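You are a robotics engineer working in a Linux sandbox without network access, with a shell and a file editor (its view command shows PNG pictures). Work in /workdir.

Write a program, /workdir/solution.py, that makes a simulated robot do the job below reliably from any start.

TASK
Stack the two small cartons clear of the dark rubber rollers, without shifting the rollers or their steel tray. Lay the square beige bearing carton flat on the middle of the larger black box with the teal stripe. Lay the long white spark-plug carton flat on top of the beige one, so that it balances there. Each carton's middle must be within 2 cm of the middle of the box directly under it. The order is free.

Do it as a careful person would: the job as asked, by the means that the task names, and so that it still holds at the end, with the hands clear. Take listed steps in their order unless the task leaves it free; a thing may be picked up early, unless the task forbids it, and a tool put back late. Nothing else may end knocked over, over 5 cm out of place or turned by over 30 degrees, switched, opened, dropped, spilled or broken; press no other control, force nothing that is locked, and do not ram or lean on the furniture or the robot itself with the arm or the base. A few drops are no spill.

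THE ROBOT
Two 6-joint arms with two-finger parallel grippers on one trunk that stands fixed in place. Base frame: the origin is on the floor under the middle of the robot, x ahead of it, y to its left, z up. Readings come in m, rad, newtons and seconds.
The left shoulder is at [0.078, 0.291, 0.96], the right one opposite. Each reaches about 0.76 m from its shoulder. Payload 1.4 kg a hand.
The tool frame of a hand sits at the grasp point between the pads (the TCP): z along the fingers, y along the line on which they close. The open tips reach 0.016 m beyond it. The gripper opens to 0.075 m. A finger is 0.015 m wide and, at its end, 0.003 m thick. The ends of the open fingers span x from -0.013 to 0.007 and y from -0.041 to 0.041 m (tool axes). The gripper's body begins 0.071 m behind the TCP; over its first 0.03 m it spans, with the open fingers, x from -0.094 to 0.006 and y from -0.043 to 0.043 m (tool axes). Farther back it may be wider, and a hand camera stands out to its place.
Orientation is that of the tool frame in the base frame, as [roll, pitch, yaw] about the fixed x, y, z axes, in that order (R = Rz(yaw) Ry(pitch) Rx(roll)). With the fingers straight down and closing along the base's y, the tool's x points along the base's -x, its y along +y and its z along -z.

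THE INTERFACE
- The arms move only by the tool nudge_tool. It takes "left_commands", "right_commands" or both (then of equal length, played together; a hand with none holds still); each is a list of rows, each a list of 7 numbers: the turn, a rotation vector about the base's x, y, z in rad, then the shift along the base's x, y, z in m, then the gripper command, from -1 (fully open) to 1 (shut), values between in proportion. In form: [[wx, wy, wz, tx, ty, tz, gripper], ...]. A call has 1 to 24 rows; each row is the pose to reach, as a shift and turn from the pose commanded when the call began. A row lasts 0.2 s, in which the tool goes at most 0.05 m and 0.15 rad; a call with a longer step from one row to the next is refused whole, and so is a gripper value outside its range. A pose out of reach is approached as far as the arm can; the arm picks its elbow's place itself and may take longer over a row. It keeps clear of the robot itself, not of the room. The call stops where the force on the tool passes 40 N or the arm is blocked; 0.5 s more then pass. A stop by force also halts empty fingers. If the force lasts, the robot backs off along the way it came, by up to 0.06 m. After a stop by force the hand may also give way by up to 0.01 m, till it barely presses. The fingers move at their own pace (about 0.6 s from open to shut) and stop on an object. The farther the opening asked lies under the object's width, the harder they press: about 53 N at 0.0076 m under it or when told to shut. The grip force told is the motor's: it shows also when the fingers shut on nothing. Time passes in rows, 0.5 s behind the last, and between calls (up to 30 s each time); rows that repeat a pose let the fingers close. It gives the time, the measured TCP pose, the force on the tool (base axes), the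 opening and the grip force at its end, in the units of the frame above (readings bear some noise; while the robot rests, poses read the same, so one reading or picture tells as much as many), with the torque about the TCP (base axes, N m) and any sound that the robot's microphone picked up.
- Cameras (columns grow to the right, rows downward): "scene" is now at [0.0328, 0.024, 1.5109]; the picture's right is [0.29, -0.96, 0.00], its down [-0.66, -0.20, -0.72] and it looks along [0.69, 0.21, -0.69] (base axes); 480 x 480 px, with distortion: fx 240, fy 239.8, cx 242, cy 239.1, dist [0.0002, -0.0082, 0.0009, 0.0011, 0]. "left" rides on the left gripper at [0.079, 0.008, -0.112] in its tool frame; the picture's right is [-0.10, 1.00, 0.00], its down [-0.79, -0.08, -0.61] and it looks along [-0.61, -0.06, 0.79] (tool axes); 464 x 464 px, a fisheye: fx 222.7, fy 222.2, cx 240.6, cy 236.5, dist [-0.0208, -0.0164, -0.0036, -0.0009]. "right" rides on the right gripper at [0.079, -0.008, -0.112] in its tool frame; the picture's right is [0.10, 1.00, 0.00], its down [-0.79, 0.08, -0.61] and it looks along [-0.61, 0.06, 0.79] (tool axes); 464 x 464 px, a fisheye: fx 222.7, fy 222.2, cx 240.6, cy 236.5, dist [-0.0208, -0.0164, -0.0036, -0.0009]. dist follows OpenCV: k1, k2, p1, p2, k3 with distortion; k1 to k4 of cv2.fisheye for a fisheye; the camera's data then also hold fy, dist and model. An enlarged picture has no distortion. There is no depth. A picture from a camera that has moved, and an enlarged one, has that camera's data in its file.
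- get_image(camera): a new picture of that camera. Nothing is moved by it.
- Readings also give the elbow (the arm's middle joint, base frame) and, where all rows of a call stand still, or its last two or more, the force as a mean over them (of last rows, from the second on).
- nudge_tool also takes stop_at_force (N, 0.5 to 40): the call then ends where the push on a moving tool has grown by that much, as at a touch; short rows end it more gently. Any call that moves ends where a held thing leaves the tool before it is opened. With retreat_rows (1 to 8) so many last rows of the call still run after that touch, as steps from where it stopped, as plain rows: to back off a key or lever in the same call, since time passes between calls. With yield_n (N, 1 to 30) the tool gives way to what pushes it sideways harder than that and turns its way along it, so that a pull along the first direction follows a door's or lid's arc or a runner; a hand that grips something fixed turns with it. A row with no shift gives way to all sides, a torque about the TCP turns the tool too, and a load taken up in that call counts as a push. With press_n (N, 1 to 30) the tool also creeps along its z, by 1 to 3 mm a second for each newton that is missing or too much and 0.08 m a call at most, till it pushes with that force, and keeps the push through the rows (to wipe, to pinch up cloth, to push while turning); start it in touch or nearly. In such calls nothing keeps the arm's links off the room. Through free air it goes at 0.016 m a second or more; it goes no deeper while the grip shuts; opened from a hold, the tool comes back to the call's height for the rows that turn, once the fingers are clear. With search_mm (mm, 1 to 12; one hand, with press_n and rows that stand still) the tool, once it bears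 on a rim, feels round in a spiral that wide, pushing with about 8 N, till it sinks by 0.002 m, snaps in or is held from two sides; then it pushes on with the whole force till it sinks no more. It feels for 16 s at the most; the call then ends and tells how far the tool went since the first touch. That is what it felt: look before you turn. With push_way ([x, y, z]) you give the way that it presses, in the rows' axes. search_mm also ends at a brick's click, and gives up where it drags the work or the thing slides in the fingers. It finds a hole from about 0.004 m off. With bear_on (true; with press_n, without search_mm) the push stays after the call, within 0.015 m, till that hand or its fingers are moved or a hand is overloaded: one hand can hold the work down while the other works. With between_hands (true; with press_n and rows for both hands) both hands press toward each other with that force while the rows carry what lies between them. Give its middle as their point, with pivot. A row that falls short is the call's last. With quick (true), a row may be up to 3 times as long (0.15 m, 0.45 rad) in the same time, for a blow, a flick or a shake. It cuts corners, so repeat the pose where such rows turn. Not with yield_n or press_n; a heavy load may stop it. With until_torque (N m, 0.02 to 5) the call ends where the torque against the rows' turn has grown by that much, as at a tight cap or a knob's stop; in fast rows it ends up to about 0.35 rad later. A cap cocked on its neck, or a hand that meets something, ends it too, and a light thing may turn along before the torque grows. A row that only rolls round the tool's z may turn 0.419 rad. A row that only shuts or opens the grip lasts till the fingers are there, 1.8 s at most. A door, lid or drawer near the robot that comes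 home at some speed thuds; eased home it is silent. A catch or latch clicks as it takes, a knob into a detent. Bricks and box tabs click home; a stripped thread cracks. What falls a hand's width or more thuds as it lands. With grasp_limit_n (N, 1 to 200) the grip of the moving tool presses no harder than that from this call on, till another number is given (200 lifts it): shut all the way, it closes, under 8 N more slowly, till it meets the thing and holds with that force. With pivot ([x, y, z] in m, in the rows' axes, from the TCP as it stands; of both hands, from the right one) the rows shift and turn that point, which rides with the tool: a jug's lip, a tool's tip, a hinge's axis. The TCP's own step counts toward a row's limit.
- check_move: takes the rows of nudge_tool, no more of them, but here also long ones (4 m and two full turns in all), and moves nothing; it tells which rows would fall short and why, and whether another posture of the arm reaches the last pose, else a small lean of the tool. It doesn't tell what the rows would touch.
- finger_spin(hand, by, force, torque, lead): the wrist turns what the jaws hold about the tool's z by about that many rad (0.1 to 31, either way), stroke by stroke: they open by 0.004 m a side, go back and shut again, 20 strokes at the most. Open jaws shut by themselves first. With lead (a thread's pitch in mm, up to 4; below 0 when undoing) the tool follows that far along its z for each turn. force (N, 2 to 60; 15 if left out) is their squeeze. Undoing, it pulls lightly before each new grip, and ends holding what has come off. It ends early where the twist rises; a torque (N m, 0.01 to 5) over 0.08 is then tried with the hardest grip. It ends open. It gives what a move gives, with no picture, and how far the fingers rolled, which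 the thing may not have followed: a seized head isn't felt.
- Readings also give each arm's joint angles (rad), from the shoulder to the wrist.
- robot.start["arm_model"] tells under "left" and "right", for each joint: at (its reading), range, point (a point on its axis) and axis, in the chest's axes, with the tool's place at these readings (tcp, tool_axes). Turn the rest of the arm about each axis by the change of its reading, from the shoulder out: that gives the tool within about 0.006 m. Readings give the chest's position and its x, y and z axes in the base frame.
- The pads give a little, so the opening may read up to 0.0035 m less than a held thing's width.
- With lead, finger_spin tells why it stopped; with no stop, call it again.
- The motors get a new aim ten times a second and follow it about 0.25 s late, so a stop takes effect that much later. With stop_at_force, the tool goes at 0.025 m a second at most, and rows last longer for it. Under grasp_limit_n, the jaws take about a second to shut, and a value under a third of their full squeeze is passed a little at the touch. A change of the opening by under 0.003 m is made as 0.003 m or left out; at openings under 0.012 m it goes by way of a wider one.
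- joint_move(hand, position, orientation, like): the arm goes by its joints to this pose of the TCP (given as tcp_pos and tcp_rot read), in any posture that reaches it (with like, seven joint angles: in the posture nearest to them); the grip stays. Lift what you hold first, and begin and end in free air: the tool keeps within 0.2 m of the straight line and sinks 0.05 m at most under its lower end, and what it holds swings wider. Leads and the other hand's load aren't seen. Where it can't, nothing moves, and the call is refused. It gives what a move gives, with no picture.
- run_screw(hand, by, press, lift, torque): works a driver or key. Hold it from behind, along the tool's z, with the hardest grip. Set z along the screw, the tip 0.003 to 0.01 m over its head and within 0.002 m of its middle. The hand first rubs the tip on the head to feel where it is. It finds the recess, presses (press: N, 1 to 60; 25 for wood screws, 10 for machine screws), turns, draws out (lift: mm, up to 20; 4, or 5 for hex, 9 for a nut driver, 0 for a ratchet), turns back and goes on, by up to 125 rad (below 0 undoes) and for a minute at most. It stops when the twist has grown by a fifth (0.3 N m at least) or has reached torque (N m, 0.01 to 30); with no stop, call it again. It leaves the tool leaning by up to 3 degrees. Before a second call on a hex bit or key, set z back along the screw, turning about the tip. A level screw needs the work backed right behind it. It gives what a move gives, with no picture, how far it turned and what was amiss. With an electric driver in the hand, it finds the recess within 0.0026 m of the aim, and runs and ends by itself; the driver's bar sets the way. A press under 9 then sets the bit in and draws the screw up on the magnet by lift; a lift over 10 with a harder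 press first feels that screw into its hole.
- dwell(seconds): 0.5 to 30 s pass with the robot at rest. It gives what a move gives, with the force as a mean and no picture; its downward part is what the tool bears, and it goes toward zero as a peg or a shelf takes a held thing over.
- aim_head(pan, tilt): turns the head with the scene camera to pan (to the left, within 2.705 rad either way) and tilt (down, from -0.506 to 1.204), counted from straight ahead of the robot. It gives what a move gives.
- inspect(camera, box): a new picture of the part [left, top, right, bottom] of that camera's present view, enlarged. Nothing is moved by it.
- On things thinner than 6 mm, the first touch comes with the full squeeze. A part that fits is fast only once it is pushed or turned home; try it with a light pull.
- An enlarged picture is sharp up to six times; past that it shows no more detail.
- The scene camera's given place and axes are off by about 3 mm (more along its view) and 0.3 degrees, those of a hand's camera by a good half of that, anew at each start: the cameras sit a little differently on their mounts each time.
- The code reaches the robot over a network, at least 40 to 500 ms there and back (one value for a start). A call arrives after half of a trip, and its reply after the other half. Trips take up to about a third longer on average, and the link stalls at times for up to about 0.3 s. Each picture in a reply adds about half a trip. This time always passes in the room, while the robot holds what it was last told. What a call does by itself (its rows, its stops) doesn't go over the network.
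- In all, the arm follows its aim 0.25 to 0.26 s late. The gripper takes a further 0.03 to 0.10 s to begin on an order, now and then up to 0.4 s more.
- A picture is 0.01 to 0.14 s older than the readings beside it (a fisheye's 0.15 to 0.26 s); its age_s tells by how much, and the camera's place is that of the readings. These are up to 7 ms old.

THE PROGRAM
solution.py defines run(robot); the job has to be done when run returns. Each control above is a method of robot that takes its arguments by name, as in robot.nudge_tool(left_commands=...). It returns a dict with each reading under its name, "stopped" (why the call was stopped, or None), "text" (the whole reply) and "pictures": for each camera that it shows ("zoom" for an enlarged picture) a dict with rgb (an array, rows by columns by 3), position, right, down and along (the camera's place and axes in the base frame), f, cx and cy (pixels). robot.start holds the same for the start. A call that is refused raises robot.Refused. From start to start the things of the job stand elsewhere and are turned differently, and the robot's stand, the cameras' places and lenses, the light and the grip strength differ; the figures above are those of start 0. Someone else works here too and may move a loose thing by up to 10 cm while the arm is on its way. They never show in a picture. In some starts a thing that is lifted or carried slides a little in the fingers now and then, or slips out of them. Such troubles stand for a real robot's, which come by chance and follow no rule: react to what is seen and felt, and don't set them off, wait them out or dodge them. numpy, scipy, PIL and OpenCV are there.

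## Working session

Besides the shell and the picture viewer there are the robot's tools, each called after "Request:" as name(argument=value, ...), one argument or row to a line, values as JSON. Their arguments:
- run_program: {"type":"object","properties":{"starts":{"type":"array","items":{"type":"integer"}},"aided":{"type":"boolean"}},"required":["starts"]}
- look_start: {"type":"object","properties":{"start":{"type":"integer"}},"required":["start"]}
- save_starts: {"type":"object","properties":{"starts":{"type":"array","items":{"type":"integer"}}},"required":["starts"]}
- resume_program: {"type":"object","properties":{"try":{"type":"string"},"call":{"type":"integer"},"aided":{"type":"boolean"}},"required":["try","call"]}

Start 0 reads:
clock: 0.0
left_tcp_pos: [0.291, 0.1611, 0.9815]
left_tcp_rot: [3.142, -0.01, 3.142]
left_force: [0.7, -0.2, 0.0]
left_wrist_torque: [0.01, 0.03, 0.0]
left_width: 0.075
left_grasp_force: 0.1
left_joint angles: [0.466, 0.145, 0.0, 1.665, 1.34, 1.567, 0.466]
left_elbow: [0.1119, 0.274, 1.221]
right_tcp_pos: [0.2681, -0.453, 1.0179]
right_tcp_rot: [-3.129, -0.002, 3.133]
right_force: [-0.7, 1.0, 0.6]
right_wrist_torque: [-0.01, 0.0, -0.03]
right_width: 0.075
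right_grasp_force: 0.0
right_joint angles: [-0.539, 0.091, 0.0, 1.58, 1.466, 1.583, -0.532]
right_elbow: [0.0982, -0.3229, 1.2231]
chest position: [-0.0001, 0.0001, 0.96]
chest axes: [[1.0, 0.0, 0.0], [0.0, 1.0, 0.0], [0.0, 0.0, 1.0]]
head pan, tilt: [0.297, 0.761]
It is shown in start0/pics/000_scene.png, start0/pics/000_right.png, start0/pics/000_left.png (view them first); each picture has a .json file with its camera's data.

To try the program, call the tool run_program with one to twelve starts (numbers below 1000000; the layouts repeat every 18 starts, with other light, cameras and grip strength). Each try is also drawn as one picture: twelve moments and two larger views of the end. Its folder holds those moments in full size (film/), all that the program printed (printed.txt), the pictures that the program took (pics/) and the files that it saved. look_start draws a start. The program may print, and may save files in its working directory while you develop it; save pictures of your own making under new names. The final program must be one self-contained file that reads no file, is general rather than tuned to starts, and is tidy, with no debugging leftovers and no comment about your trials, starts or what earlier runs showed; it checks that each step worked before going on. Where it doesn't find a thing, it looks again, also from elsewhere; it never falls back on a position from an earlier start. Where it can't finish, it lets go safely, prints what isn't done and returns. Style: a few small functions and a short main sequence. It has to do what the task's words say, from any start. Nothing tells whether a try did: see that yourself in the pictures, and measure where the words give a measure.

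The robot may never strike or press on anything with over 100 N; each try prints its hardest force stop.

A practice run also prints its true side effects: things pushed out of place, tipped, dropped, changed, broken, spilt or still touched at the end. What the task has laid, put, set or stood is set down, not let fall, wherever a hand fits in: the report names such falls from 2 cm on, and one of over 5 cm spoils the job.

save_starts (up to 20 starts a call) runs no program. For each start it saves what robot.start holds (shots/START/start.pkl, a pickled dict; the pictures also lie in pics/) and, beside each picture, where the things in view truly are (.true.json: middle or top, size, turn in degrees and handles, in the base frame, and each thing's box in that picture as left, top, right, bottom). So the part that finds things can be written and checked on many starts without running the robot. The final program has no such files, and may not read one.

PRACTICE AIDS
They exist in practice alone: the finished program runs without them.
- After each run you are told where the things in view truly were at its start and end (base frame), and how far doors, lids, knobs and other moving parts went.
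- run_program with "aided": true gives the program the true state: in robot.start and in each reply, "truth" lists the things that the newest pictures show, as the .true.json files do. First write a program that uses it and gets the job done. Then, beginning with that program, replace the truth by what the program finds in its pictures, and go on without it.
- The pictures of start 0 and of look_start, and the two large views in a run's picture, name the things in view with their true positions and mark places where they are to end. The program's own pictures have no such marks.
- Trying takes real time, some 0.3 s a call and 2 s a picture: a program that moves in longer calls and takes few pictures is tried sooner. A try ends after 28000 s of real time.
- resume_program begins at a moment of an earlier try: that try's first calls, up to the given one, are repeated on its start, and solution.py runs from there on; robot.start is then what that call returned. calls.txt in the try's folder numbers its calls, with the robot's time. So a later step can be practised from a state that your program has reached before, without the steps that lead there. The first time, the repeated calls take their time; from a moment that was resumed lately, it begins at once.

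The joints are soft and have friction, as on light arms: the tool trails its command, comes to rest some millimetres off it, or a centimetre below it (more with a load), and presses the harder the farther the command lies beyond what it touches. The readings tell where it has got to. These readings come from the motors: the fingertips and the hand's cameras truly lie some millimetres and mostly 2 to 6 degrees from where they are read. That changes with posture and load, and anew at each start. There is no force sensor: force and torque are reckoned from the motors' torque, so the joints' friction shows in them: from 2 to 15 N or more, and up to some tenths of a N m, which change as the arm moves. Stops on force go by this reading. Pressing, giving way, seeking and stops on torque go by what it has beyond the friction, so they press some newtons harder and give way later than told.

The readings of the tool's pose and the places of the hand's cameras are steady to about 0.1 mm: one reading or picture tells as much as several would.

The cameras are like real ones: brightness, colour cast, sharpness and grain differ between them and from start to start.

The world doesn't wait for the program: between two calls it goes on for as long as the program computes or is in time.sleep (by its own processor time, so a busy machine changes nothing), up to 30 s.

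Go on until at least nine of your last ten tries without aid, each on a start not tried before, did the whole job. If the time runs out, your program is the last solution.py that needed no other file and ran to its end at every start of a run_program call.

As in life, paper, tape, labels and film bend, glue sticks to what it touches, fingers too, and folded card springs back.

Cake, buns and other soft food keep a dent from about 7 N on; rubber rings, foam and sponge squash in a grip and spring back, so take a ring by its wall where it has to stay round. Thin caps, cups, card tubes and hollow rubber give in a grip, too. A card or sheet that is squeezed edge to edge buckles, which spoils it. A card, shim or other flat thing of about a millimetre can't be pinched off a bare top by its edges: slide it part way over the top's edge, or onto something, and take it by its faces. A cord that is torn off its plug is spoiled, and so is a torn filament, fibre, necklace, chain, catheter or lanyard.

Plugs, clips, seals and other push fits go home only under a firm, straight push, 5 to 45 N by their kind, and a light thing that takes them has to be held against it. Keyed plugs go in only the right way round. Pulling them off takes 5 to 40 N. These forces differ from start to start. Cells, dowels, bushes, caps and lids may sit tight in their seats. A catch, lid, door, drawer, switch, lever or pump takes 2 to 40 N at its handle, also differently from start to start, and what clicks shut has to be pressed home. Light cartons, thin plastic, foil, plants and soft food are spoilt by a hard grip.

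```bash
cd /workdir; ls -laR . | head -50; for f in start0/pics/*.json; do echo $f; cat $f; echo; done; nproc; python3 -c "import cv2, scipy, numpy; print(cv2.__version__, scipy.__version__, numpy.__version__)"
```

```text
.:
total 16
drwxr-xr-x  4 agent agent 4096 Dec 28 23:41 .
drwxr-xr-x 22 root  root  4096 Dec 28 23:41 ..
drwxr-xr-x  2 agent agent 4096 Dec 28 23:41 pics
drwxr-xr-x  3 agent agent 4096 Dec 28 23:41 start0

./pics:
total 8
drwxr-xr-x 2 agent agent 4096 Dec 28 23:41 .
drwxr-xr-x 4 agent agent 4096 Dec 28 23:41 ..

./start0:
total 12
drwxr-xr-x 3 agent agent 4096 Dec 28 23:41 .
drwxr-xr-x 4 agent agent 4096 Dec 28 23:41 ..
drwxr-xr-x 2 agent agent 4096 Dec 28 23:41 pics

./start0/pics:
total 932
drwxr-xr-x 2 agent agent   4096 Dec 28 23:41 .
drwxr-xr-x 3 agent agent   4096 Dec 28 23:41 ..
-rw-r--r-- 1 agent agent    276 Jan  1  1970 000_left.json
-rw-r--r-- 1 agent agent 329649 Jan  1  1970 000_left.png
-rw-r--r-- 1 agent agent    278 Jan  1  1970 000_right.json
-rw-r--r-- 1 agent agent 256957 Jan  1  1970 000_right.png
-rw-r--r-- 1 agent agent    271 Jan  1  1970 000_scene.json
-rw-r--r-- 1 agent agent 342312 Jan  1  1970 000_scene.png
start0/pics/000_left.json
{"position": [0.2123, 0.1681, 1.095], "right": [0.0959, 0.9954, 0.0001], "down": [0.7933, -0.0765, 0.6041], "along": [0.6013, -0.058, -0.7969], "f": 222.7, "cx": 240.6, "cy": 236.5, "fy": 222.2, "dist": [-0.0208, -0.0164, -0.0036, -0.0009], "model": "fisheye", "age_s": 0.215}
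start0/pics/000_right.json
{"position": [0.1887, -0.4587, 1.1311], "right": [-0.0904, 0.9958, -0.0121], "down": [0.7883, 0.079, 0.6102], "along": [0.6086, 0.0456, -0.7922], "f": 222.7, "cx": 240.6, "cy": 236.5, "fy": 222.2, "dist": [-0.0208, -0.0164, -0.0036, -0.0009], "model": "fisheye", "age_s": 0.257}
start0/pics/000_scene.json
{"position": [0.0328, 0.024, 1.5109], "right": [0.2918, -0.9565, 0.0], "down": [-0.66, -0.2014, -0.7238], "along": [0.6923, 0.2112, -0.69], "f": 240.0, "cx": 242.0, "cy": 239.1, "fy": 239.8, "dist": [0.0002, -0.0082, 0.0009, 0.0011, 0], "model": "radial", "age_s": 0.114}
2
4.12.0 1.16.1 2.3.5
```

View /workdir/start0/pics/000_scene.png

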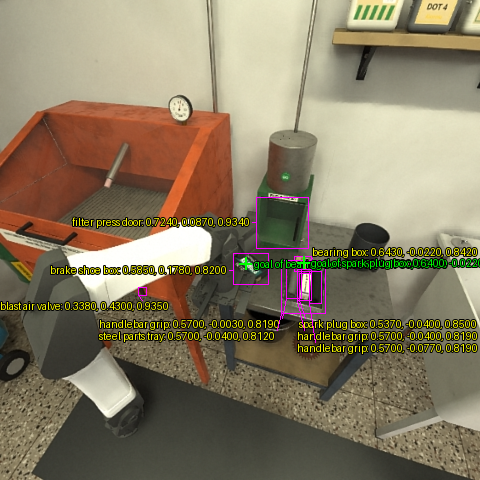

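View /workdir/start0/pics/000_right.png

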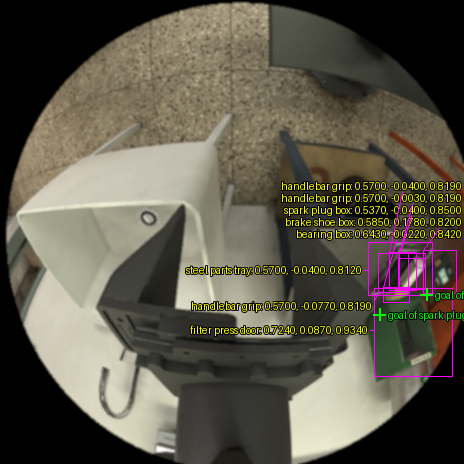

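View /workdir/start0/pics/000_left.png

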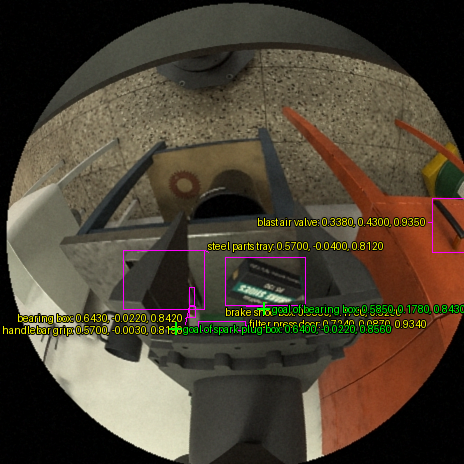

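Request:
save_starts(
  starts=[0,1,2,3,4,5,6,7,8,9,10,11,12,13,14,15,16,17],
)

```text
shots/0: start.pkl, pics/000_scene.true.json, pics/000_right.true.json, pics/000_left.true.json
shots/1: start.pkl, pics/000_scene.true.json, pics/000_right.true.json, pics/000_left.true.json
shots/2: start.pkl, pics/000_scene.true.json, pics/000_right.true.json, pics/000_left.true.json
shots/3: start.pkl, pics/000_scene.true.json, pics/000_right.true.json, pics/000_left.true.json
shots/4: start.pkl, pics/000_scene.true.json, pics/000_right.true.json, pics/000_left.true.json
shots/5: start.pkl, pics/000_scene.true.json, pics/000_right.true.json, pics/000_left.true.json
shots/6: start.pkl, pics/000_scene.true.json, pics/000_right.true.json, pics/000_left.true.json
shots/7: start.pkl, pics/000_scene.true.json, pics/000_right.true.json, pics/000_left.true.json
shots/8: start.pkl, pics/000_scene.true.json, pics/000_right.true.json, pics/000_left.true.json
shots/9: start.pkl, pics/000_scene.true.json, pics/000_right.true.json, pics/000_left.true.json
shots/10: start.pkl, pics/000_scene.true.json, pics/000_right.true.json, pics/000_left.true.json
shots/11: start.pkl, pics/000_scene.true.json, pics/000_right.true.json, pics/000_left.true.json
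shots/12: start.pkl, pics/000_scene.true.json, pics/000_right.true.json, pics/000_left.true.json
shots/13: start.pkl, pics/000_scene.true.json, pics/000_right.true.json, pics/000_left.true.json
shots/14: start.pkl, pics/000_scene.true.json, pics/000_right.true.json, pics/000_left.true.json
shots/15: start.pkl, pics/000_scene.true.json, pics/000_right.true.json, pics/000_left.true.json
shots/16: start.pkl, pics/000_scene.true.json, pics/000_right.true.json, pics/000_left.true.json
shots/17: start.pkl, pics/000_scene.true.json, pics/000_right.true.json, pics/000_left.true.json
```

```bash
cd /workdir; ls shots/0 shots/0/pics; cat shots/0/pics/000_scene.true.json; python3 -c "
import pickle
s=pickle.load(open('shots/0/start.pkl','rb'))
for k,v in s.items():
    if k=='pictures':
        for c,p in v.items(): print(c,{a:(b if a!='rgb' else b.shape) for a,b in p.items()})
    else: print(k,':',v)
"
```

```text
shots/0:
pics
start.pkl

shots/0/pics:
000_left.json
000_left.png
000_left.true.json
000_right.json
000_right.png
000_right.true.json
000_scene.json
000_scene.png
000_scene.true.json
{"time_s": 0.0, "things": [{"name": "bearing box", "centre": [0.643, -0.022, 0.842], "size": [0.055, 0.055, 0.02], "yaw": 0.0, "tilt": 20, "foot_top_z": [0.823, 0.86], "box": [294, 256, 311, 271]}, {"name": "brake shoe box", "centre": [0.585, 0.178, 0.82], "size": [0.14, 0.09, 0.04], "yaw": -124.0, "tilt": 0, "foot_top_z": [0.8, 0.84], "box": [233, 253, 268, 284]}, {"name": "spark plug box", "centre": [0.537, -0.04, 0.85], "size": [0.085, 0.028, 0.028], "yaw": 0.0, "tilt": 0, "foot_top_z": [0.836, 0.864], "box": [299, 273, 311, 300]}, {"name": "blast air valve", "centre": [0.338, 0.43, 0.935], "handles": [[0.335, 0.43, 0.911]], "moves": "turns", "axis": [-1.0, 0.0, 0.0], "pivot": [0.36, 0.43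, 0.96], "now": -0.0, "shut_open": [0.0, 90.0], "box": [138, 287, 146, 295]}, {"name": "handlebar grip", "centre": [0.57, -0.003, 0.819], "size": [0.12, 0.033, 0.033], "yaw": 0.0, "tilt": 0, "foot_top_z": [0.803, 0.836], "box": [286, 266, 301, 298]}, {"name": "handlebar grip", "centre": [0.57, -0.04, 0.819], "size": [0.12, 0.033, 0.033], "yaw": 0.0, "tilt": 0, "foot_top_z": [0.803, 0.836], "box": [297, 269, 311, 300]}, {"name": "steel parts tray", "centre": [0.57, -0.04, 0.812], "size": [0.18, 0.13, 0.025], "yaw": 0.0, "tilt": 0, "foot_top_z": [0.8, 0.825], "box": [281, 260, 325, 313]}, {"name": "handlebar grip", "centre": [0.57, -0.077, 0.819], "size": [0.12, 0.033, 0.033], "yaw": 0.0, "tilt": 0, "foot_top_z": [0.803, 0.836], "box": [309, 271, 321, 303]}, {"name": "filter press door", "centre": [0.724, 0.087, 0.934], "handles": [[0.692, 0.025, 0.94]], "moves": "turns", "axis": [0.0, 0.0, -1.0], "pivot": [0.725, 0.182, 0.9], "now": 0.0, "shut_open": [0.0, 110.0], "box": [256, 197, 308, 248]}]}stopped : None
text : clock: 0.0
left_tcp_pos: [0.291, 0.1611, 0.9815]
left_tcp_rot: [3.142, -0.01, 3.142]
left_force: [0.7, -0.2, 0.0]
left_wrist_torque: [0.01, 0.03, 0.0]
left_width: 0.075
left_grasp_force: 0.1
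left_joint angles: [0.466, 0.145, 0.0, 1.665, 1.34, 1.567, 0.466]
left_elbow: [0.1119, 0.274, 1.221]
right_tcp_pos: [0.2681, -0.453, 1.0179]
right_tcp_rot: [-3.129, -0.002, 3.133]
right_force: [-0.7, 1.0, 0.6]
right_wrist_torque: [-0.01, 0.0, -0.03]
right_width: 0.075
right_grasp_force: 0.0
right_joint angles: [-0.539, 0.091, 0.0, 1.58, 1.466, 1.583, -0.532]
right_elbow: [0.0982, -0.3229, 1.2231]
chest position: [-0.0001, 0.0001, 0.96]
chest axes: [[1.0, 0.0, 0.0], [0.0, 1.0, 0.0], [0.0, 0.0, 1.0]]
head pan, tilt: [0.297, 0.761]
clock : 0.0
left_tcp_pos : [0.291, 0.1611, 0.9815]
left_tcp_rot : [3.142, -0.01, 3.142]
left_force : [0.7, -0.2, 0.0]
left_wrist_torque : [0.01, 0.03, 0.0]
left_width : 0.075
left_grasp_force : 0.1
left_joint angles : [0.466, 0.145, 0.0, 1.665, 1.34, 1.567, 0.466]
left_elbow : [0.1119, 0.274, 1.221]
right_tcp_pos : [0.2681, -0.453, 1.0179]
right_tcp_rot : [-3.129, -0.002, 3.133]
right_force : [-0.7, 1.0, 0.6]
right_wrist_torque : [-0.01, 0.0, -0.03]
right_width : 0.075
right_grasp_force : 0.0
right_joint angles : [-0.539, 0.091, 0.0, 1.58, 1.466, 1.583, -0.532]
right_elbow : [0.0982, -0.3229, 1.2231]
chest position : [-0.0001, 0.0001, 0.96]
chest axes : [[1.0, 0.0, 0.0], [0.0, 1.0, 0.0], [0.0, 0.0, 1.0]]
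head pan, tilt : [0.297, 0.761]
scene {'position': array([0.0328, 0.024 , 1.5109]), 'right': array([ 0.2918, -0.9565,  0.    ]), 'down': array([-0.66  , -0.2014, -0.7238]), 'along': array([ 0.6923,  0.2112, -0.69  ]), 'f': 240.0, 'cx': 242.0, 'cy': 239.1, 'fy': 239.8, 'dist': array([ 0.0002, -0.0082,  0.0009,  0.0011,  0.    ]), 'model': 'radial', 'age_s': 0.114, 'rgb': (480, 480, 3)}
right {'position': array([ 0.1887, -0.4587,  1.1311]), 'right': array([-0.0904,  0.9958, -0.0121]), 'down': array([0.7883, 0.079 , 0.6102]), 'along': array([ 0.6086,  0.0456, -0.7922]), 'f': 222.7, 'cx': 240.6, 'cy': 236.5, 'fy': 222.2, 'dist': array([-0.0208, -0.0164, -0.0036, -0.0009]), 'model': 'fisheye', 'age_s': 0.257, 'rgb': (464, 464, 3)}
left {'position': array([0.2123, 0.1681, 1.095 ]), 'right': array([9.590e-02, 9.954e-01, 1.000e-04]), 'down': array([ 0.7933, -0.0765,  0.6041]), 'along': array([ 0.6013, -0.058 , -0.7969]), 'f': 222.7, 'cx': 240.6, 'cy': 236.5, 'fy': 222.2, 'dist': array([-0.0208, -0.0164, -0.0036, -0.0009]), 'model': 'fisheye', 'age_s': 0.215, 'rgb': (464, 464, 3)}
arm_model : {'left': {'at': [0.46565, 0.14521, 0.0, 1.66574, 1.34024, 1.56661, 0.46618], 'range': [[-2.58309, 3.01942], [-1.53589, 2.05949], [0.0, 0.0], [0.03491, 3.05433], [-1.53589, 1.53589], [0.03491, 3.10669], [-2.05949, 2.05949]], 'point': [[0.06, 0.3, -0.0409], [0.0779, 0.291, 0.0], [0.0779, 0.291, 0.0], [0.112, 0.2738, 0.2612], [0.3374, 0.1606, 0.2612], [0.372, 0.1432, 0.1869], [0.3364, 0.1609, 0.152]], 'axis': [[0.0, 0.0, -1.0], [0.4491, 0.8935, 0.0], [0.0, 0.0, 0.0], [0.4491, 0.8935, 0.0], [0.4491, 0.8935, 0.0], [0.8935, -0.449, -0.0095], [0.0104, -0.0006, 0.9999]], 'slides': [False, False, False, False, False, False, False], 'tcp': [0.291, 0.161, 0.0214], 'tool_axes': [[-0.9999, -0.0005, 0.0104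], [-0.0005, 1.0, 0.0006], [-0.0104, 0.0006, -0.9999]]}, 'right': {'at': [-0.54, 0.09128, 0.0, 1.5797, 1.46573, 1.58249, -0.53198], 'range': [[-2.58309, 3.01942], [-1.53589, 2.05949], [0.0, 0.0], [0.03491, 3.05433], [-1.53589, 1.53589], [0.03491, 3.10669], [-2.05949, 2.05949]], 'point': [[0.06, -0.3, -0.0409], [0.0772, -0.3103, 0.0], [0.0772, -0.3103, 0.0], [0.0978, -0.3226, 0.2629], [0.312, -0.451, 0.2981], [0.3462, -0.4715, 0.2243], [0.3123, -0.4517, 0.1888]], 'axis': [[0.0, 0.0, 1.0], [0.5141, 0.8577, 0.0], [0.0, 0.0, 0.0], [0.5141, 0.8577, 0.0], [0.5141, 0.8577, 0.0], [-0.8577, 0.5141, -0.0048], [-0.0019, -0.0125, -0.9999]], 'slides': [False, False, False, False, False, False, False], 'tcp': [0.268, -0.453, 0.0579], 'tool_axes': [[-1.0, 0.0079, 0.0018], [0.0079, 0.9999, -0.0126], [-0.0019, -0.0125, -0.9999]]}}
```

```bash
cd /workdir; cat > /tmp/a.py <<'E'
import pickle, json, numpy as np
from PIL import Image
ims=[]
for i in range(18):
    s=pickle.load(open(f'shots/{i}/start.pkl','rb'))
    T={}
    for c in ['scene','left','right']:
        for t in json.load(open(f'shots/{i}/pics/000_{c}.true.json'))['things']:
            T[(t['name'],tuple(t['centre']))]=t
    print('---',i,s['left_tcp_pos'],s['right_tcp_pos'],s['head pan, tilt'],s['chest position'],s['pictures']['scene']['position'], s['pictures']['scene']['f'], s['pictures']['left']['f'])
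    for k in sorted(T):
        t=T[k]
        print('   ',t['name'],t['centre'],t.get('size'),t.get('yaw'),t.get('tilt'),t.get('foot_top_z'))
    ims.append(s['pictures']['scene']['rgb'])
for j in range(3):
    Image.fromarray(np.vstack([np.hstack(ims[j*6:j*6+3]),np.hstack(ims[j*6+3:j*6+6])])).save(f'/tmp/m{j}.png')
E
python3 /tmp/a.py
```

```text
--- 0 [0.291, 0.1611, 0.9815] [0.2681, -0.453, 1.0179] [0.297, 0.761] [-0.0001, 0.0001, 0.96] [0.0328 0.024  1.5109] 240.0 222.7
    bearing box [0.643, -0.022, 0.842] [0.055, 0.055, 0.02] 0.0 20 [0.823, 0.86]
    blast air valve [0.338, 0.43, 0.935] None None None None
    brake shoe box [0.585, 0.178, 0.82] [0.14, 0.09, 0.04] -124.0 0 [0.8, 0.84]
    filter press door [0.724, 0.087, 0.934] None None None None
    handlebar grip [0.57, -0.077, 0.819] [0.12, 0.033, 0.033] 0.0 0 [0.803, 0.836]
    handlebar grip [0.57, -0.04, 0.819] [0.12, 0.033, 0.033] 0.0 0 [0.803, 0.836]
    handlebar grip [0.57, -0.003, 0.819] [0.12, 0.033, 0.033] 0.0 0 [0.803, 0.836]
    spark plug box [0.537, -0.04, 0.85] [0.085, 0.028, 0.028] 0.0 0 [0.836, 0.864]
    steel parts tray [0.57, -0.04, 0.812] [0.18, 0.13, 0.025] 0.0 0 [0.8, 0.825]
--- 1 [0.2781, 0.1831, 1.0109] [0.3072, -0.1291, 0.9816] [0.213, 0.754] [-0.0, 0.0002, 0.9601] [0.0349 0.0175 1.5116] 248.7 222.7
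    bearing box [0.643, 0.028, 0.842] [0.055, 0.055, 0.02] 0.0 20 [0.823, 0.86]
    blast air valve [0.338, 0.48, 0.935] None None None None
    brake shoe box [0.616, 0.183, 0.82] [0.14, 0.09, 0.04] -116.0 0 [0.8, 0.84]
    handlebar grip [0.57, -0.027, 0.819] [0.12, 0.033, 0.033] 0.0 0 [0.803, 0.836]
    handlebar grip [0.57, 0.01, 0.819] [0.12, 0.033, 0.033] 0.0 0 [0.803, 0.836]
    handlebar grip [0.57, 0.047, 0.819] [0.12, 0.033, 0.033] 0.0 0 [0.803, 0.836]
    spark plug box [0.537, 0.01, 0.85] [0.085, 0.028, 0.028] 0.0 0 [0.836, 0.864]
    steel parts tray [0.57, 0.01, 0.812] [0.18, 0.13, 0.025] 0.0 0 [0.8, 0.825]
--- 2 [0.3102, 0.1264, 0.9819] [0.257, -0.4671, 1.0153] [0.082, 0.716] [0.0002, 0.0, 0.9598] [0.038  0.0069 1.5148] 210.6 222.7
    bearing box [0.643, -0.072, 0.842] [0.055, 0.055, 0.02] 0.0 20 [0.823, 0.86]
    blast air valve [0.338, 0.38, 0.935] None None None None
    brake shoe box [0.596, 0.163, 0.82] [0.14, 0.09, 0.04] 75.0 0 [0.8, 0.84]
    filter press door [0.724, 0.037, 0.934] None None None None
    handlebar grip [0.57, -0.127, 0.819] [0.12, 0.033, 0.033] 0.0 0 [0.803, 0.836]
    handlebar grip [0.57, -0.09, 0.819] [0.12, 0.033, 0.033] 0.0 0 [0.803, 0.836]
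    handlebar grip [0.57, -0.053, 0.819] [0.12, 0.033, 0.033] 0.0 0 [0.803, 0.836]
    spark plug box [0.537, -0.09, 0.85] [0.085, 0.028, 0.028] 0.0 0 [0.836, 0.864]
    steel parts tray [0.57, -0.09, 0.812] [0.18, 0.13, 0.025] 0.0 0 [0.8, 0.825]
--- 3 [0.2626, 0.0791, 0.9813] [0.2938, -0.1556, 1.0305] [0.244, 0.688] [0.0, -0.0002, 0.9599] [0.0369 0.0206 1.5171] 224.5 222.7
    bearing box [0.693, -0.072, 0.842] [0.055, 0.055, 0.02] 0.0 20 [0.823, 0.86]
    blast air valve [0.388, 0.38, 0.935] None None None None
    brake shoe box [0.583, 0.162, 0.82] [0.14, 0.09, 0.04] 91.0 0 [0.8, 0.84]
    handlebar grip [0.62, -0.127, 0.819] [0.12, 0.033, 0.033] 0.0 0 [0.803, 0.836]
    handlebar grip [0.62, -0.09, 0.819] [0.12, 0.033, 0.033] 0.0 0 [0.803, 0.836]
    handlebar grip [0.62, -0.053, 0.819] [0.12, 0.033, 0.033] 0.0 0 [0.803, 0.836]
    spark plug box [0.587, -0.09, 0.85] [0.085, 0.028, 0.028] 0.0 0 [0.836, 0.864]
    steel parts tray [0.62, -0.09, 0.812] [0.18, 0.13, 0.025] 0.0 0 [0.8, 0.825]
--- 4 [0.2929, 0.1589, 1.0257] [0.3026, -0.1369, 0.9812] [0.368, 1.019] [-0.0001, -0.0001, 0.9603] [0.0179 0.0247 1.4915] 241.9 222.7
    bearing box [0.643, -0.022, 0.842] [0.055, 0.055, 0.02] 0.0 20 [0.823, 0.86]
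    blast air valve [0.338, 0.43, 0.935] None None None None
    brake shoe box [0.583, 0.169, 0.82] [0.14, 0.09, 0.04] 71.0 0 [0.8, 0.84]
    filter press door [0.724, 0.087, 0.934] None None None None
    handlebar grip [0.57, -0.077, 0.819] [0.12, 0.033, 0.033] 0.0 0 [0.803, 0.836]
    handlebar grip [0.57, -0.04, 0.819] [0.12, 0.033, 0.033] 0.0 0 [0.803, 0.836]
    handlebar grip [0.57, -0.003, 0.819] [0.12, 0.033, 0.033] 0.0 0 [0.803, 0.836]
    spark plug box [0.537, -0.04, 0.85] [0.085, 0.028, 0.028] 0.0 0 [0.836, 0.864]
    steel parts tray [0.57, -0.04, 0.812] [0.18, 0.13, 0.025] 0.0 0 [0.8, 0.825]
--- 5 [0.3103, 0.1231, 0.9819] [0.3168, -0.1065, 0.9816] [0.201, 0.826] [0.0, 0.0, 0.9601] [0.0322 0.016  1.5053] 234.4 222.7
    bearing box [0.643, -0.022, 0.842] [0.055, 0.055, 0.02] 0.0 20 [0.823, 0.86]
    blast air valve [0.338, 0.43, 0.935] None None None None
    brake shoe box [0.658, 0.155, 0.82] [0.14, 0.09, 0.04] 85.0 0 [0.8, 0.84]
    filter press door [0.724, 0.087, 0.934] None None None None
    filter press key [0.726, 0.09, 1.13] None None None None
    handlebar grip [0.57, -0.077, 0.819] [0.12, 0.033, 0.033] 0.0 0 [0.803, 0.836]
    handlebar grip [0.57, -0.04, 0.819] [0.12, 0.033, 0.033] 0.0 0 [0.803, 0.836]
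    handlebar grip [0.57, -0.003, 0.819] [0.12, 0.033, 0.033] 0.0 0 [0.803, 0.836]
    spark plug box [0.537, -0.04, 0.85] [0.085, 0.028, 0.028] 0.0 0 [0.836, 0.864]
    steel parts tray [0.57, -0.04, 0.812] [0.18, 0.13, 0.025] 0.0 0 [0.8, 0.825]
--- 6 [0.3137, 0.109, 0.9821] [0.2963, -0.1551, 0.9814] [-0.072, 0.99] [0.0002, -0.0, 0.96] [ 0.0241 -0.005   1.4935] 258.0 222.7
    bearing box [0.693, -0.072, 0.842] [0.055, 0.055, 0.02] 0.0 20 [0.823, 0.86]
    blast air valve [0.388, 0.38, 0.935] None None None None
    brake shoe box [0.626, 0.066, 0.82] [0.14, 0.09, 0.04] -91.0 0 [0.8, 0.84]
    handlebar grip [0.62, -0.127, 0.819] [0.12, 0.033, 0.033] 0.0 0 [0.803, 0.836]
    handlebar grip [0.62, -0.09, 0.819] [0.12, 0.033, 0.033] 0.0 0 [0.803, 0.836]
    handlebar grip [0.62, -0.053, 0.819] [0.12, 0.033, 0.033] 0.0 0 [0.803, 0.836]
    spark plug box [0.587, -0.09, 0.85] [0.085, 0.028, 0.028] 0.0 0 [0.836, 0.864]
    steel parts tray [0.62, -0.09, 0.812] [0.18, 0.13, 0.025] 0.0 0 [0.8, 0.825]
--- 7 [0.2971, 0.1494, 0.9813] [0.2677, -0.4535, 1.0283] [0.281, 0.937] [0.0002, -0.0002, 0.9599] [0.0245 0.0204 1.4973] 250.4 222.7
    bearing box [0.643, -0.022, 0.842] [0.055, 0.055, 0.02] 0.0 20 [0.823, 0.86]
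    blast air valve [0.338, 0.43, 0.935] None None None None
    brake shoe box [0.563, 0.175, 0.82] [0.14, 0.09, 0.04] -134.0 0 [0.8, 0.84]
    filter press door [0.724, 0.087, 0.934] None None None None
    handlebar grip [0.57, -0.077, 0.819] [0.12, 0.033, 0.033] 0.0 0 [0.803, 0.836]
    handlebar grip [0.57, -0.04, 0.819] [0.12, 0.033, 0.033] 0.0 0 [0.803, 0.836]
    handlebar grip [0.57, -0.003, 0.819] [0.12, 0.033, 0.033] 0.0 0 [0.803, 0.836]
    spark plug box [0.537, -0.04, 0.85] [0.085, 0.028, 0.028] 0.0 0 [0.836, 0.864]
    steel parts tray [0.57, -0.04, 0.812] [0.18, 0.13, 0.025] 0.0 0 [0.8, 0.825]
--- 8 [0.291, 0.1627, 0.9818] [0.2968, -0.1496, 1.0104] [0.173, 1.028] [0.0001, 0.0002, 0.96] [0.0209 0.0117 1.4908] 234.4 222.7
    bearing box [0.643, -0.022, 0.842] [0.055, 0.055, 0.02] 0.0 20 [0.823, 0.86]
    blast air valve [0.338, 0.43, 0.935] None None None None
    brake shoe box [0.528, 0.124, 0.82] [0.14, 0.09, 0.04] -15.0 0 [0.8, 0.84]
    filter press door [0.724, 0.087, 0.934] None None None None
    handlebar grip [0.57, -0.077, 0.819] [0.12, 0.033, 0.033] 0.0 0 [0.803, 0.836]
    handlebar grip [0.57, -0.04, 0.819] [0.12, 0.033, 0.033] 0.0 0 [0.803, 0.836]
    handlebar grip [0.57, -0.003, 0.819] [0.12, 0.033, 0.033] 0.0 0 [0.803, 0.836]
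    spark plug box [0.537, -0.04, 0.85] [0.085, 0.028, 0.028] 0.0 0 [0.836, 0.864]
    steel parts tray [0.57, -0.04, 0.812] [0.18, 0.13, 0.025] 0.0 0 [0.8, 0.825]
--- 9 [0.304, 0.142, 0.9814] [0.2836, -0.1718, 1.0206] [0.115, 1.012] [-0.0001, 0.0001, 0.9598] [0.0225 0.0078 1.492 ] 243.1 222.7
    bearing box [0.643, -0.072, 0.842] [0.055, 0.055, 0.02] 0.0 20 [0.823, 0.86]
    blast air valve [0.338, 0.38, 0.935] None None None None
    brake shoe box [0.636, 0.122, 0.82] [0.14, 0.09, 0.04] -171.0 0 [0.8, 0.84]
    filter press door [0.724, 0.037, 0.934] None None None None
    handlebar grip [0.57, -0.127, 0.819] [0.12, 0.033, 0.033] 0.0 0 [0.803, 0.836]
    handlebar grip [0.57, -0.09, 0.819] [0.12, 0.033, 0.033] 0.0 0 [0.803, 0.836]
    handlebar grip [0.57, -0.053, 0.819] [0.12, 0.033, 0.033] 0.0 0 [0.803, 0.836]
    spark plug box [0.537, -0.09, 0.85] [0.085, 0.028, 0.028] 0.0 0 [0.836, 0.864]
    steel parts tray [0.57, -0.09, 0.812] [0.18, 0.13, 0.025] 0.0 0 [0.8, 0.825]
--- 10 [0.2963, 0.1528, 0.9818] [0.31, -0.1202, 0.9814] [0.054, 0.819] [0.0001, -0.0, 0.9601] [0.0337 0.0043 1.5063] 224.9 222.7
    bearing box [0.643, -0.022, 0.842] [0.055, 0.055, 0.02] 0.0 20 [0.823, 0.86]
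    blast air valve [0.338, 0.43, 0.935] None None None None
    brake shoe box [0.582, 0.179, 0.82] [0.14, 0.09, 0.04] -22.0 0 [0.8, 0.84]
    filter press door [0.724, 0.087, 0.934] None None None None
    handlebar grip [0.57, -0.077, 0.819] [0.12, 0.033, 0.033] 0.0 0 [0.803, 0.836]
    handlebar grip [0.57, -0.04, 0.819] [0.12, 0.033, 0.033] 0.0 0 [0.803, 0.836]
    handlebar grip [0.57, -0.003, 0.819] [0.12, 0.033, 0.033] 0.0 0 [0.803, 0.836]
    spark plug box [0.537, -0.04, 0.85] [0.085, 0.028, 0.028] 0.0 0 [0.836, 0.864]
    steel parts tray [0.57, -0.04, 0.812] [0.18, 0.13, 0.025] 0.0 0 [0.8, 0.825]
--- 11 [0.3126, 0.1182, 0.9813] [0.297, -0.1489, 0.9815] [-0.133, 1.059] [-0.0001, -0.0001, 0.96] [ 0.0193 -0.0087  1.4888] 219.2 222.7
    bearing box [0.643, -0.072, 0.842] [0.055, 0.055, 0.02] 0.0 20 [0.823, 0.86]
    blast air valve [0.338, 0.38, 0.935] None None None None
    brake shoe box [0.546, 0.092, 0.82] [0.14, 0.09, 0.04] 138.0 0 [0.8, 0.84]
    filter press door [0.724, 0.037, 0.934] None None None None
    filter press key [0.726, 0.04, 1.13] None None None None
    handlebar grip [0.57, -0.127, 0.819] [0.12, 0.033, 0.033] 0.0 0 [0.803, 0.836]
    handlebar grip [0.57, -0.09, 0.819] [0.12, 0.033, 0.033] 0.0 0 [0.803, 0.836]
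    handlebar grip [0.57, -0.053, 0.819] [0.12, 0.033, 0.033] 0.0 0 [0.803, 0.836]
    spark plug box [0.537, -0.09, 0.85] [0.085, 0.028, 0.028] 0.0 0 [0.836, 0.864]
    steel parts tray [0.57, -0.09, 0.812] [0.18, 0.13, 0.025] 0.0 0 [0.8, 0.825]
--- 12 [0.2957, 0.1529, 0.982] [0.2639, -0.0657, 0.9808] [0.03, 0.74] [0.0, 0.0003, 0.96] [0.0373 0.0024 1.5128] 214.3 222.7
    bearing box [0.643, 0.028, 0.842] [0.055, 0.055, 0.02] 0.0 20 [0.823, 0.86]
    blast air valve [0.338, 0.48, 0.935] None None None None
    brake shoe box [0.557, 0.194, 0.82] [0.14, 0.09, 0.04] -2.0 0 [0.8, 0.84]
    filter press door [0.724, 0.137, 0.934] None None None None
    handlebar grip [0.57, -0.027, 0.819] [0.12, 0.033, 0.033] 0.0 0 [0.803, 0.836]
    handlebar grip [0.57, 0.01, 0.819] [0.12, 0.033, 0.033] 0.0 0 [0.803, 0.836]
    handlebar grip [0.57, 0.047, 0.819] [0.12, 0.033, 0.033] 0.0 0 [0.803, 0.836]
    spark plug box [0.537, 0.01, 0.85] [0.085, 0.028, 0.028] 0.0 0 [0.836, 0.864]
    steel parts tray [0.57, 0.01, 0.812] [0.18, 0.13, 0.025] 0.0 0 [0.8, 0.825]
--- 13 [0.3016, 0.1413, 0.9812] [0.317, -0.1029, 0.9818] [0.297, 1.033] [0.0, 0.0001, 0.96] [0.0185 0.0198 1.4905] 236.8 222.7
    bearing box [0.643, -0.022, 0.842] [0.055, 0.055, 0.02] 0.0 20 [0.823, 0.86]
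    blast air valve [0.338, 0.43, 0.935] None None None None
    brake shoe box [0.652, 0.136, 0.82] [0.14, 0.09, 0.04] 98.0 0 [0.8, 0.84]
    filter press door [0.724, 0.087, 0.934] None None None None
    handlebar grip [0.57, -0.077, 0.819] [0.12, 0.033, 0.033] 0.0 0 [0.803, 0.836]
    handlebar grip [0.57, -0.04, 0.819] [0.12, 0.033, 0.033] 0.0 0 [0.803, 0.836]
    handlebar grip [0.57, -0.003, 0.819] [0.12, 0.033, 0.033] 0.0 0 [0.803, 0.836]
    spark plug box [0.537, -0.04, 0.85] [0.085, 0.028, 0.028] 0.0 0 [0.836, 0.864]
    steel parts tray [0.57, -0.04, 0.812] [0.18, 0.13, 0.025] 0.0 0 [0.8, 0.825]
--- 14 [0.3085, 0.1253, 0.9826] [0.2951, -0.1519, 0.9807] [-0.084, 0.922] [0.0, -0.0001, 0.9601] [ 0.0281 -0.0062  1.4985] 241.6 222.7
    bearing box [0.643, -0.022, 0.842] [0.055, 0.055, 0.02] 0.0 20 [0.823, 0.86]
    blast air valve [0.338, 0.43, 0.935] None None None None
    brake shoe box [0.59, 0.153, 0.82] [0.14, 0.09, 0.04] -9.0 0 [0.8, 0.84]
    filter press door [0.724, 0.087, 0.934] None None None None
    filter press key [0.726, 0.09, 1.13] None None None None
    handlebar grip [0.57, -0.077, 0.819] [0.12, 0.033, 0.033] 0.0 0 [0.803, 0.836]
    handlebar grip [0.57, -0.04, 0.819] [0.12, 0.033, 0.033] 0.0 0 [0.803, 0.836]
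    handlebar grip [0.57, -0.003, 0.819] [0.12, 0.033, 0.033] 0.0 0 [0.803, 0.836]
    spark plug box [0.537, -0.04, 0.85] [0.085, 0.028, 0.028] 0.0 0 [0.836, 0.864]
    steel parts tray [0.57, -0.04, 0.812] [0.18, 0.13, 0.025] 0.0 0 [0.8, 0.825]
--- 15 [0.3064, 0.1329, 0.9815] [0.3121, -0.121, 0.9821] [0.157, 0.757] [-0.0001, 0.0, 0.9599] [0.0355 0.0129 1.5113] 215.1 222.7
    bearing box [0.643, -0.072, 0.842] [0.055, 0.055, 0.02] 0.0 20 [0.823, 0.86]
    blast air valve [0.338, 0.38, 0.935] None None None None
    brake shoe box [0.557, 0.135, 0.82] [0.14, 0.09, 0.04] 51.0 0 [0.8, 0.84]
    filter press door [0.724, 0.037, 0.934] None None None None
    handlebar grip [0.57, -0.127, 0.819] [0.12, 0.033, 0.033] 0.0 0 [0.803, 0.836]
    handlebar grip [0.57, -0.09, 0.819] [0.12, 0.033, 0.033] 0.0 0 [0.803, 0.836]
    handlebar grip [0.57, -0.053, 0.819] [0.12, 0.033, 0.033] 0.0 0 [0.803, 0.836]
    spark plug box [0.537, -0.09, 0.85] [0.085, 0.028, 0.028] 0.0 0 [0.836, 0.864]
    steel parts tray [0.57, -0.09, 0.812] [0.18, 0.13, 0.025] 0.0 0 [0.8, 0.825]
--- 16 [0.3067, 0.1342, 0.9812] [0.301, -0.1426, 1.0044] [0.023, 0.777] [-0.0001, 0.0001, 0.96] [0.0357 0.0019 1.5097] 259.4 222.7
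    bearing box [0.693, -0.072, 0.842] [0.055, 0.055, 0.02] 0.0 20 [0.823, 0.86]
    blast air valve [0.388, 0.38, 0.935] None None None None
    brake shoe box [0.624, 0.137, 0.82] [0.14, 0.09, 0.04] -56.0 0 [0.8, 0.84]
    handlebar grip [0.62, -0.127, 0.819] [0.12, 0.033, 0.033] 0.0 0 [0.803, 0.836]
    handlebar grip [0.62, -0.09, 0.819] [0.12, 0.033, 0.033] 0.0 0 [0.803, 0.836]
    handlebar grip [0.62, -0.053, 0.819] [0.12, 0.033, 0.033] 0.0 0 [0.803, 0.836]
    spark plug box [0.587, -0.09, 0.85] [0.085, 0.028, 0.028] 0.0 0 [0.836, 0.864]
    steel parts tray [0.62, -0.09, 0.812] [0.18, 0.13, 0.025] 0.0 0 [0.8, 0.825]
--- 17 [0.2885, 0.1675, 0.9815] [0.3147, -0.1112, 0.9813] [0.367, 1.047] [0.0, -0.0001, 0.96] [0.0163 0.0239 1.4896] 218.6 222.7
    bearing box [0.643, -0.022, 0.842] [0.055, 0.055, 0.02] 0.0 20 [0.823, 0.86]
    blast air valve [0.338, 0.43, 0.935] None None None None
    brake shoe box [0.544, 0.141, 0.82] [0.14, 0.09, 0.04] 126.0 0 [0.8, 0.84]
    filter press door [0.724, 0.087, 0.934] None None None None
    handlebar grip [0.57, -0.077, 0.819] [0.12, 0.033, 0.033] 0.0 0 [0.803, 0.836]
    handlebar grip [0.57, -0.04, 0.819] [0.12, 0.033, 0.033] 0.0 0 [0.803, 0.836]
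    handlebar grip [0.57, -0.003, 0.819] [0.12, 0.033, 0.033] 0.0 0 [0.803, 0.836]
    spark plug box [0.537, -0.04, 0.85] [0.085, 0.028, 0.028] 0.0 0 [0.836, 0.864]
    steel parts tray [0.57, -0.04, 0.812] [0.18, 0.13, 0.025] 0.0 0 [0.8, 0.825]
```

View /tmp/m0.png

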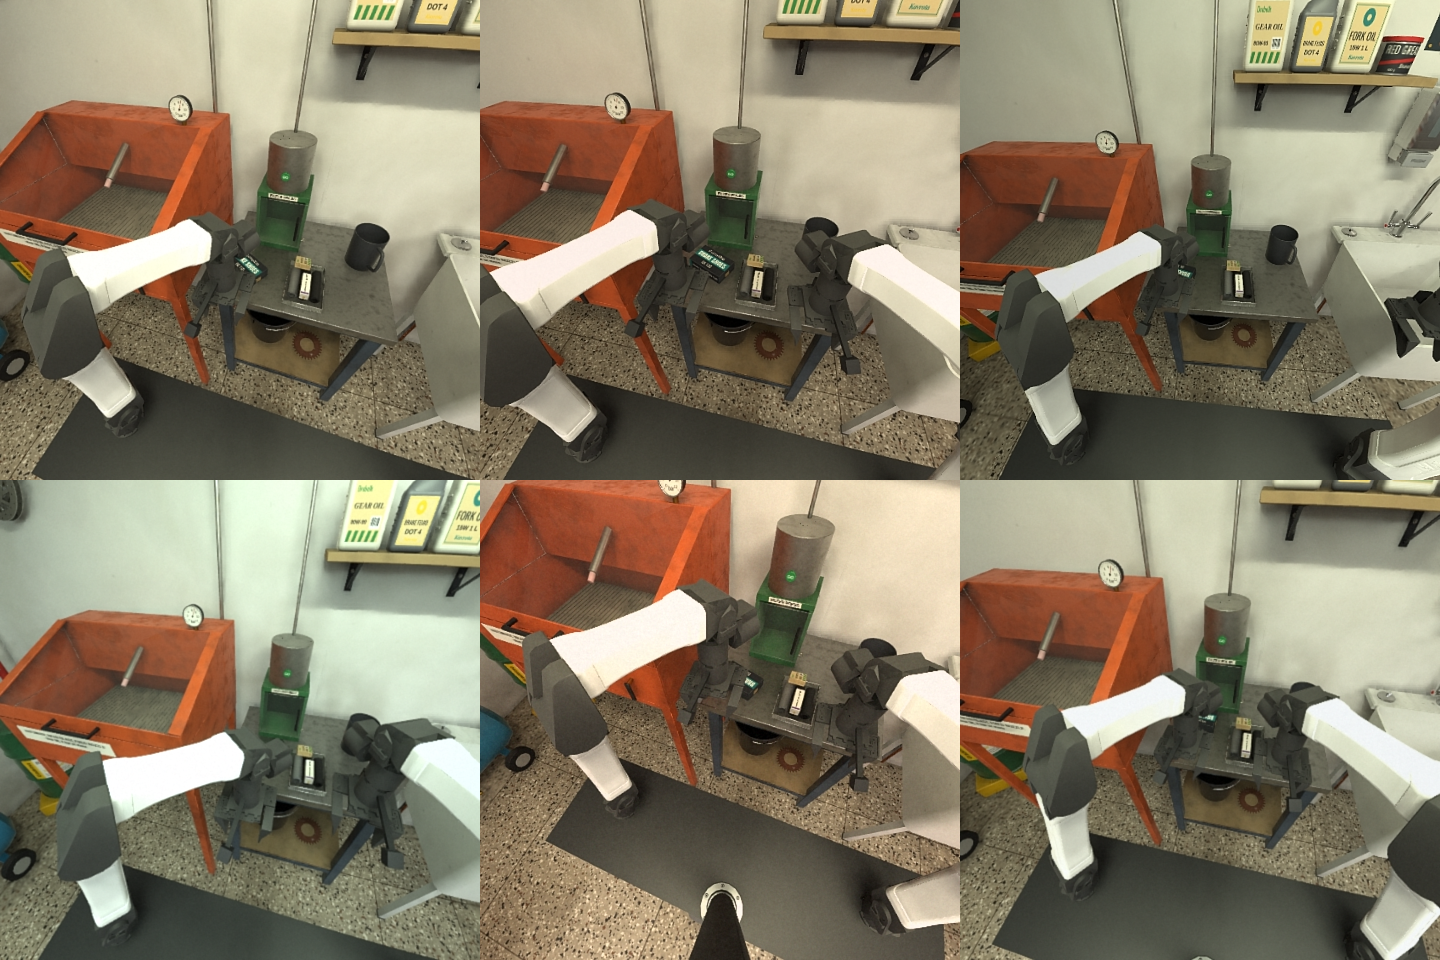

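```bash
mkdir -p /workdir/dev; cd /workdir/dev; cat > kin.py <<'E'
import numpy as np, pickle
from scipy.spatial.transform import Rotation as Rot
from scipy.optimize import least_squares
S=pickle.load(open('/workdir/shots/0/start.pkl','rb'))
def fk(m,q,chest=np.array([0,0,0.96])):
    R=np.eye(3);t=np.zeros(3)
    for a,p,qq,q0 in zip(m['axis'],m['point'],q,m['at']):
        a=np.array(a);p=np.array(p)
        if not a.any(): continue
        r=Rot.from_rotvec(a/np.linalg.norm(a)*(qq-q0)).as_matrix()
        t=t+R@(p-r@p);R=R@r
    return R@np.array(m['tcp'])+t+chest, R@np.array(m['tool_axes']).T
def tool(head,tilt):
    return Rot.from_euler('z',head).as_matrix()@Rot.from_euler('y',-tilt).as_matrix()@np.diag([-1.,1,-1])
def ik(m,p,R,q0=None):
    idx=[0,1,3,4,5,6]
    rg=np.array(m['range'])[idx]
    def f(x):
        q=np.zeros(7);q[idx]=x
        a,b=fk(m,q)
        return np.r_[a-p,0.2*Rot.from_matrix(b@R.T).as_rotvec()]
    x0=np.array(m['at'] if q0 is None else q0)[idx]
    r=least_squares(f,x0,bounds=(rg[:,0],rg[:,1]))
    q=np.zeros(7);q[idx]=r.x
    return q,np.linalg.norm(r.fun)
if __name__=='__main__':
    np.set_printoptions(precision=4,suppress=True)
    for h in ['left','right']:
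        m=S['arm_model'][h]
        print(fk(m,m['at']))
        q=np.zeros(7);q[5]=np.pi/2
        R=np.eye(3);t=np.zeros(3)
        for a,p,qq,q0 in zip(m['axis'],m['point'],q,m['at']):
            a=np.array(a);p=np.array(p)
            if not a.any(): continue
            print('pt',R@p+t,'ax',R@a)
            r=Rot.from_rotvec(a/np.linalg.norm(a)*(qq-q0)).as_matrix()
            t=t+R@(p-r@p);R=R@r
        print(fk(m,q))
    for nm,p in dict(A=(.643,-.022,.842),B=(.643,.028,.842),C=(.643,-.072,.842),D=(.693,-.072,.842),sA=(.537,-.04,.85),sB=(.537,.01,.85),sC=(.537,-.09,.85),sD=(.587,-.09,.85)).items():
        for h,hs in [('left',[0,-10,-20]),('right',[0,10,20])]:
            out=[]
            for hd in hs:
                for tl in range(10,90,2):
                    q,e=ik(S['arm_model'][h],np.array(p),tool(np.radians(hd),np.radians(tl)))
                    if e<1e-4 and q[3]>0.45: break
                out.append((hd,tl))
            print(nm,h,out)
E
python3 kin.py
```

```text
(array([0.291 , 0.161 , 0.9814]), array([[-0.9999, -0.0005, -0.0104],
       [-0.0005,  1.    ,  0.0006],
       [ 0.0104,  0.0006, -0.9999]]))
pt [ 0.06    0.3    -0.0409] ax [ 0.  0. -1.]
pt [ 0.08  0.3  -0.  ] ax [0.0001 1.     0.    ]
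pt [0.08   0.2999 0.264 ] ax [0.0001 1.     0.    ]
pt [0.02  0.3   0.509] ax [0.0001 1.     0.    ]
pt [-0.0194  0.3     0.5829] ax [-1.      0.0002 -0.0001]
pt [0.02   0.3    0.6182] ax [ 0.     -0.0001 -1.    ]
(array([0.0641, 0.3   , 1.7092]), array([[ 1.    ,  0.0002, -0.    ],
       [-0.0001,  1.    ,  0.0001],
       [ 0.    , -0.    ,  1.    ]]))
(array([ 0.268 , -0.453 ,  1.0179]), array([[-1.    ,  0.0079, -0.0019],
       [ 0.0079,  0.9999, -0.0125],
       [ 0.0018, -0.0126, -0.9999]]))
pt [ 0.06   -0.3    -0.0409] ax [0. 0. 1.]
pt [ 0.08 -0.3   0.  ] ax [-0.  1.  0.]
pt [ 0.08  -0.3    0.264] ax [-0.  1.  0.]
pt [ 0.02  -0.3    0.509] ax [-0.  1.  0.]
pt [-0.0195 -0.3     0.5829] ax [ 1.      0.     -0.0001]
pt [ 0.0199 -0.3     0.6183] ax [ 0.0001 -0.      1.    ]
(array([ 0.064 , -0.3   ,  1.7092]), array([[ 1.    ,  0.0001,  0.0001],
       [-0.0001,  1.    , -0.    ],
       [-0.0001,  0.0001,  1.    ]]))
A left [(0, 52), (-10, 48), (-20, 46)]
A right [(0, 44), (10, 42), (20, 42)]
B left [(0, 44), (-10, 42), (-20, 40)]
B right [(0, 52), (10, 50), (20, 48)]
C left [(0, 62), (-10, 56), (-20, 54)]
C right [(0, 38), (10, 36), (20, 36)]
D left [(0, 82), (-10, 72), (-20, 68)]
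D right [(0, 50), (10, 48), (20, 48)]
sA left [(0, 32), (-10, 30), (-20, 28)]
sA right [(0, 18), (10, 18), (20, 18)]
sB left [(0, 22), (-10, 22), (-20, 22)]
sB right [(0, 26), (10, 24), (20, 24)]
sC left [(0, 42), (-10, 38), (-20, 36)]
sC right [(0, 12), (10, 12), (20, 12)]
sD left [(0, 52), (-10, 48), (-20, 46)]
sD right [(0, 24), (10, 24), (20, 24)]
```

```bash
cd /workdir; cat > solution.py <<'E'
import numpy as np, pickle
from scipy.spatial.transform import Rotation as Rot
def tool(head,tilt):
    return Rot.from_euler('z',np.radians(head)).as_matrix()@Rot.from_euler('y',-np.radians(tilt)).as_matrix()@np.diag([-1.,1,-1])
LOG=[]
def run(robot):
    st={'r':robot.start}
    cmd={h:(np.array(robot.start[h+'_tcp_pos']),Rot.from_euler('xyz',robot.start[h+'_tcp_rot']).as_matrix()) for h in ['left','right']}
    def go(h,p,R,g=-1):
        p0,R0=cmd[h]; d=np.array(p)-p0; w=Rot.from_matrix(R@R0.T).as_rotvec()
        n=int(max(np.linalg.norm(d)/0.03,np.linalg.norm(w)/0.12))+1
        rows=[list(w*(i+1)/n)+list(d*(i+1)/n)+[g] for i in range(n)]
        r=robot.nudge_tool(**{h+'_commands':rows})
        cmd[h]=(np.array(p),R); LOG.append(('go',h,p,R,r)); print(r['text']); print(list(r['pictures']))
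        return r
    def shot(name,*a,**k):
        r=getattr(robot,name)(*a,**k); LOG.append((name,k,r)); return r
    go('left',(0.21,0.28,1.0),tool(0,0))
    go('right',(0.25,-0.35,1.0),tool(0,0))
    r=shot('aim_head',pan=0.05,tilt=0.88); print(r['text'], list(r['pictures']))
    r=shot('get_image',camera='scene'); print(r['text'])
    r=shot('inspect',camera='scene',box=[150,150,330,330]); print(r['text'], {k:v for k,v in r['pictures']['zoom'].items() if k!='rgb'}, r['pictures']['zoom']['rgb'].shape)
    shot('inspect',camera='scene',box=[220,195,300,275])
    shot('inspect',camera='scene',box=[160,195,240,275])
    go('right',(0.35,-0.15,1.0),tool(20,30))
    go('right',(0.55,-0.08,0.98),tool(10,45))
    shot('get_image',camera='right')
    shot('get_image',camera='scene')
    shot('inspect',camera='right',box=[130,100,350,320])
    shot('inspect',camera='scene',box=[200,130,380,310])
    go('right',(0.40,-0.05,1.05),tool(70,60))
    shot('get_image',camera='scene')
    shot('inspect',camera='scene',box=[220,150,420,350])
    pickle.dump(LOG,open('log.pkl','wb'))
E
```

```text
(no output)
```

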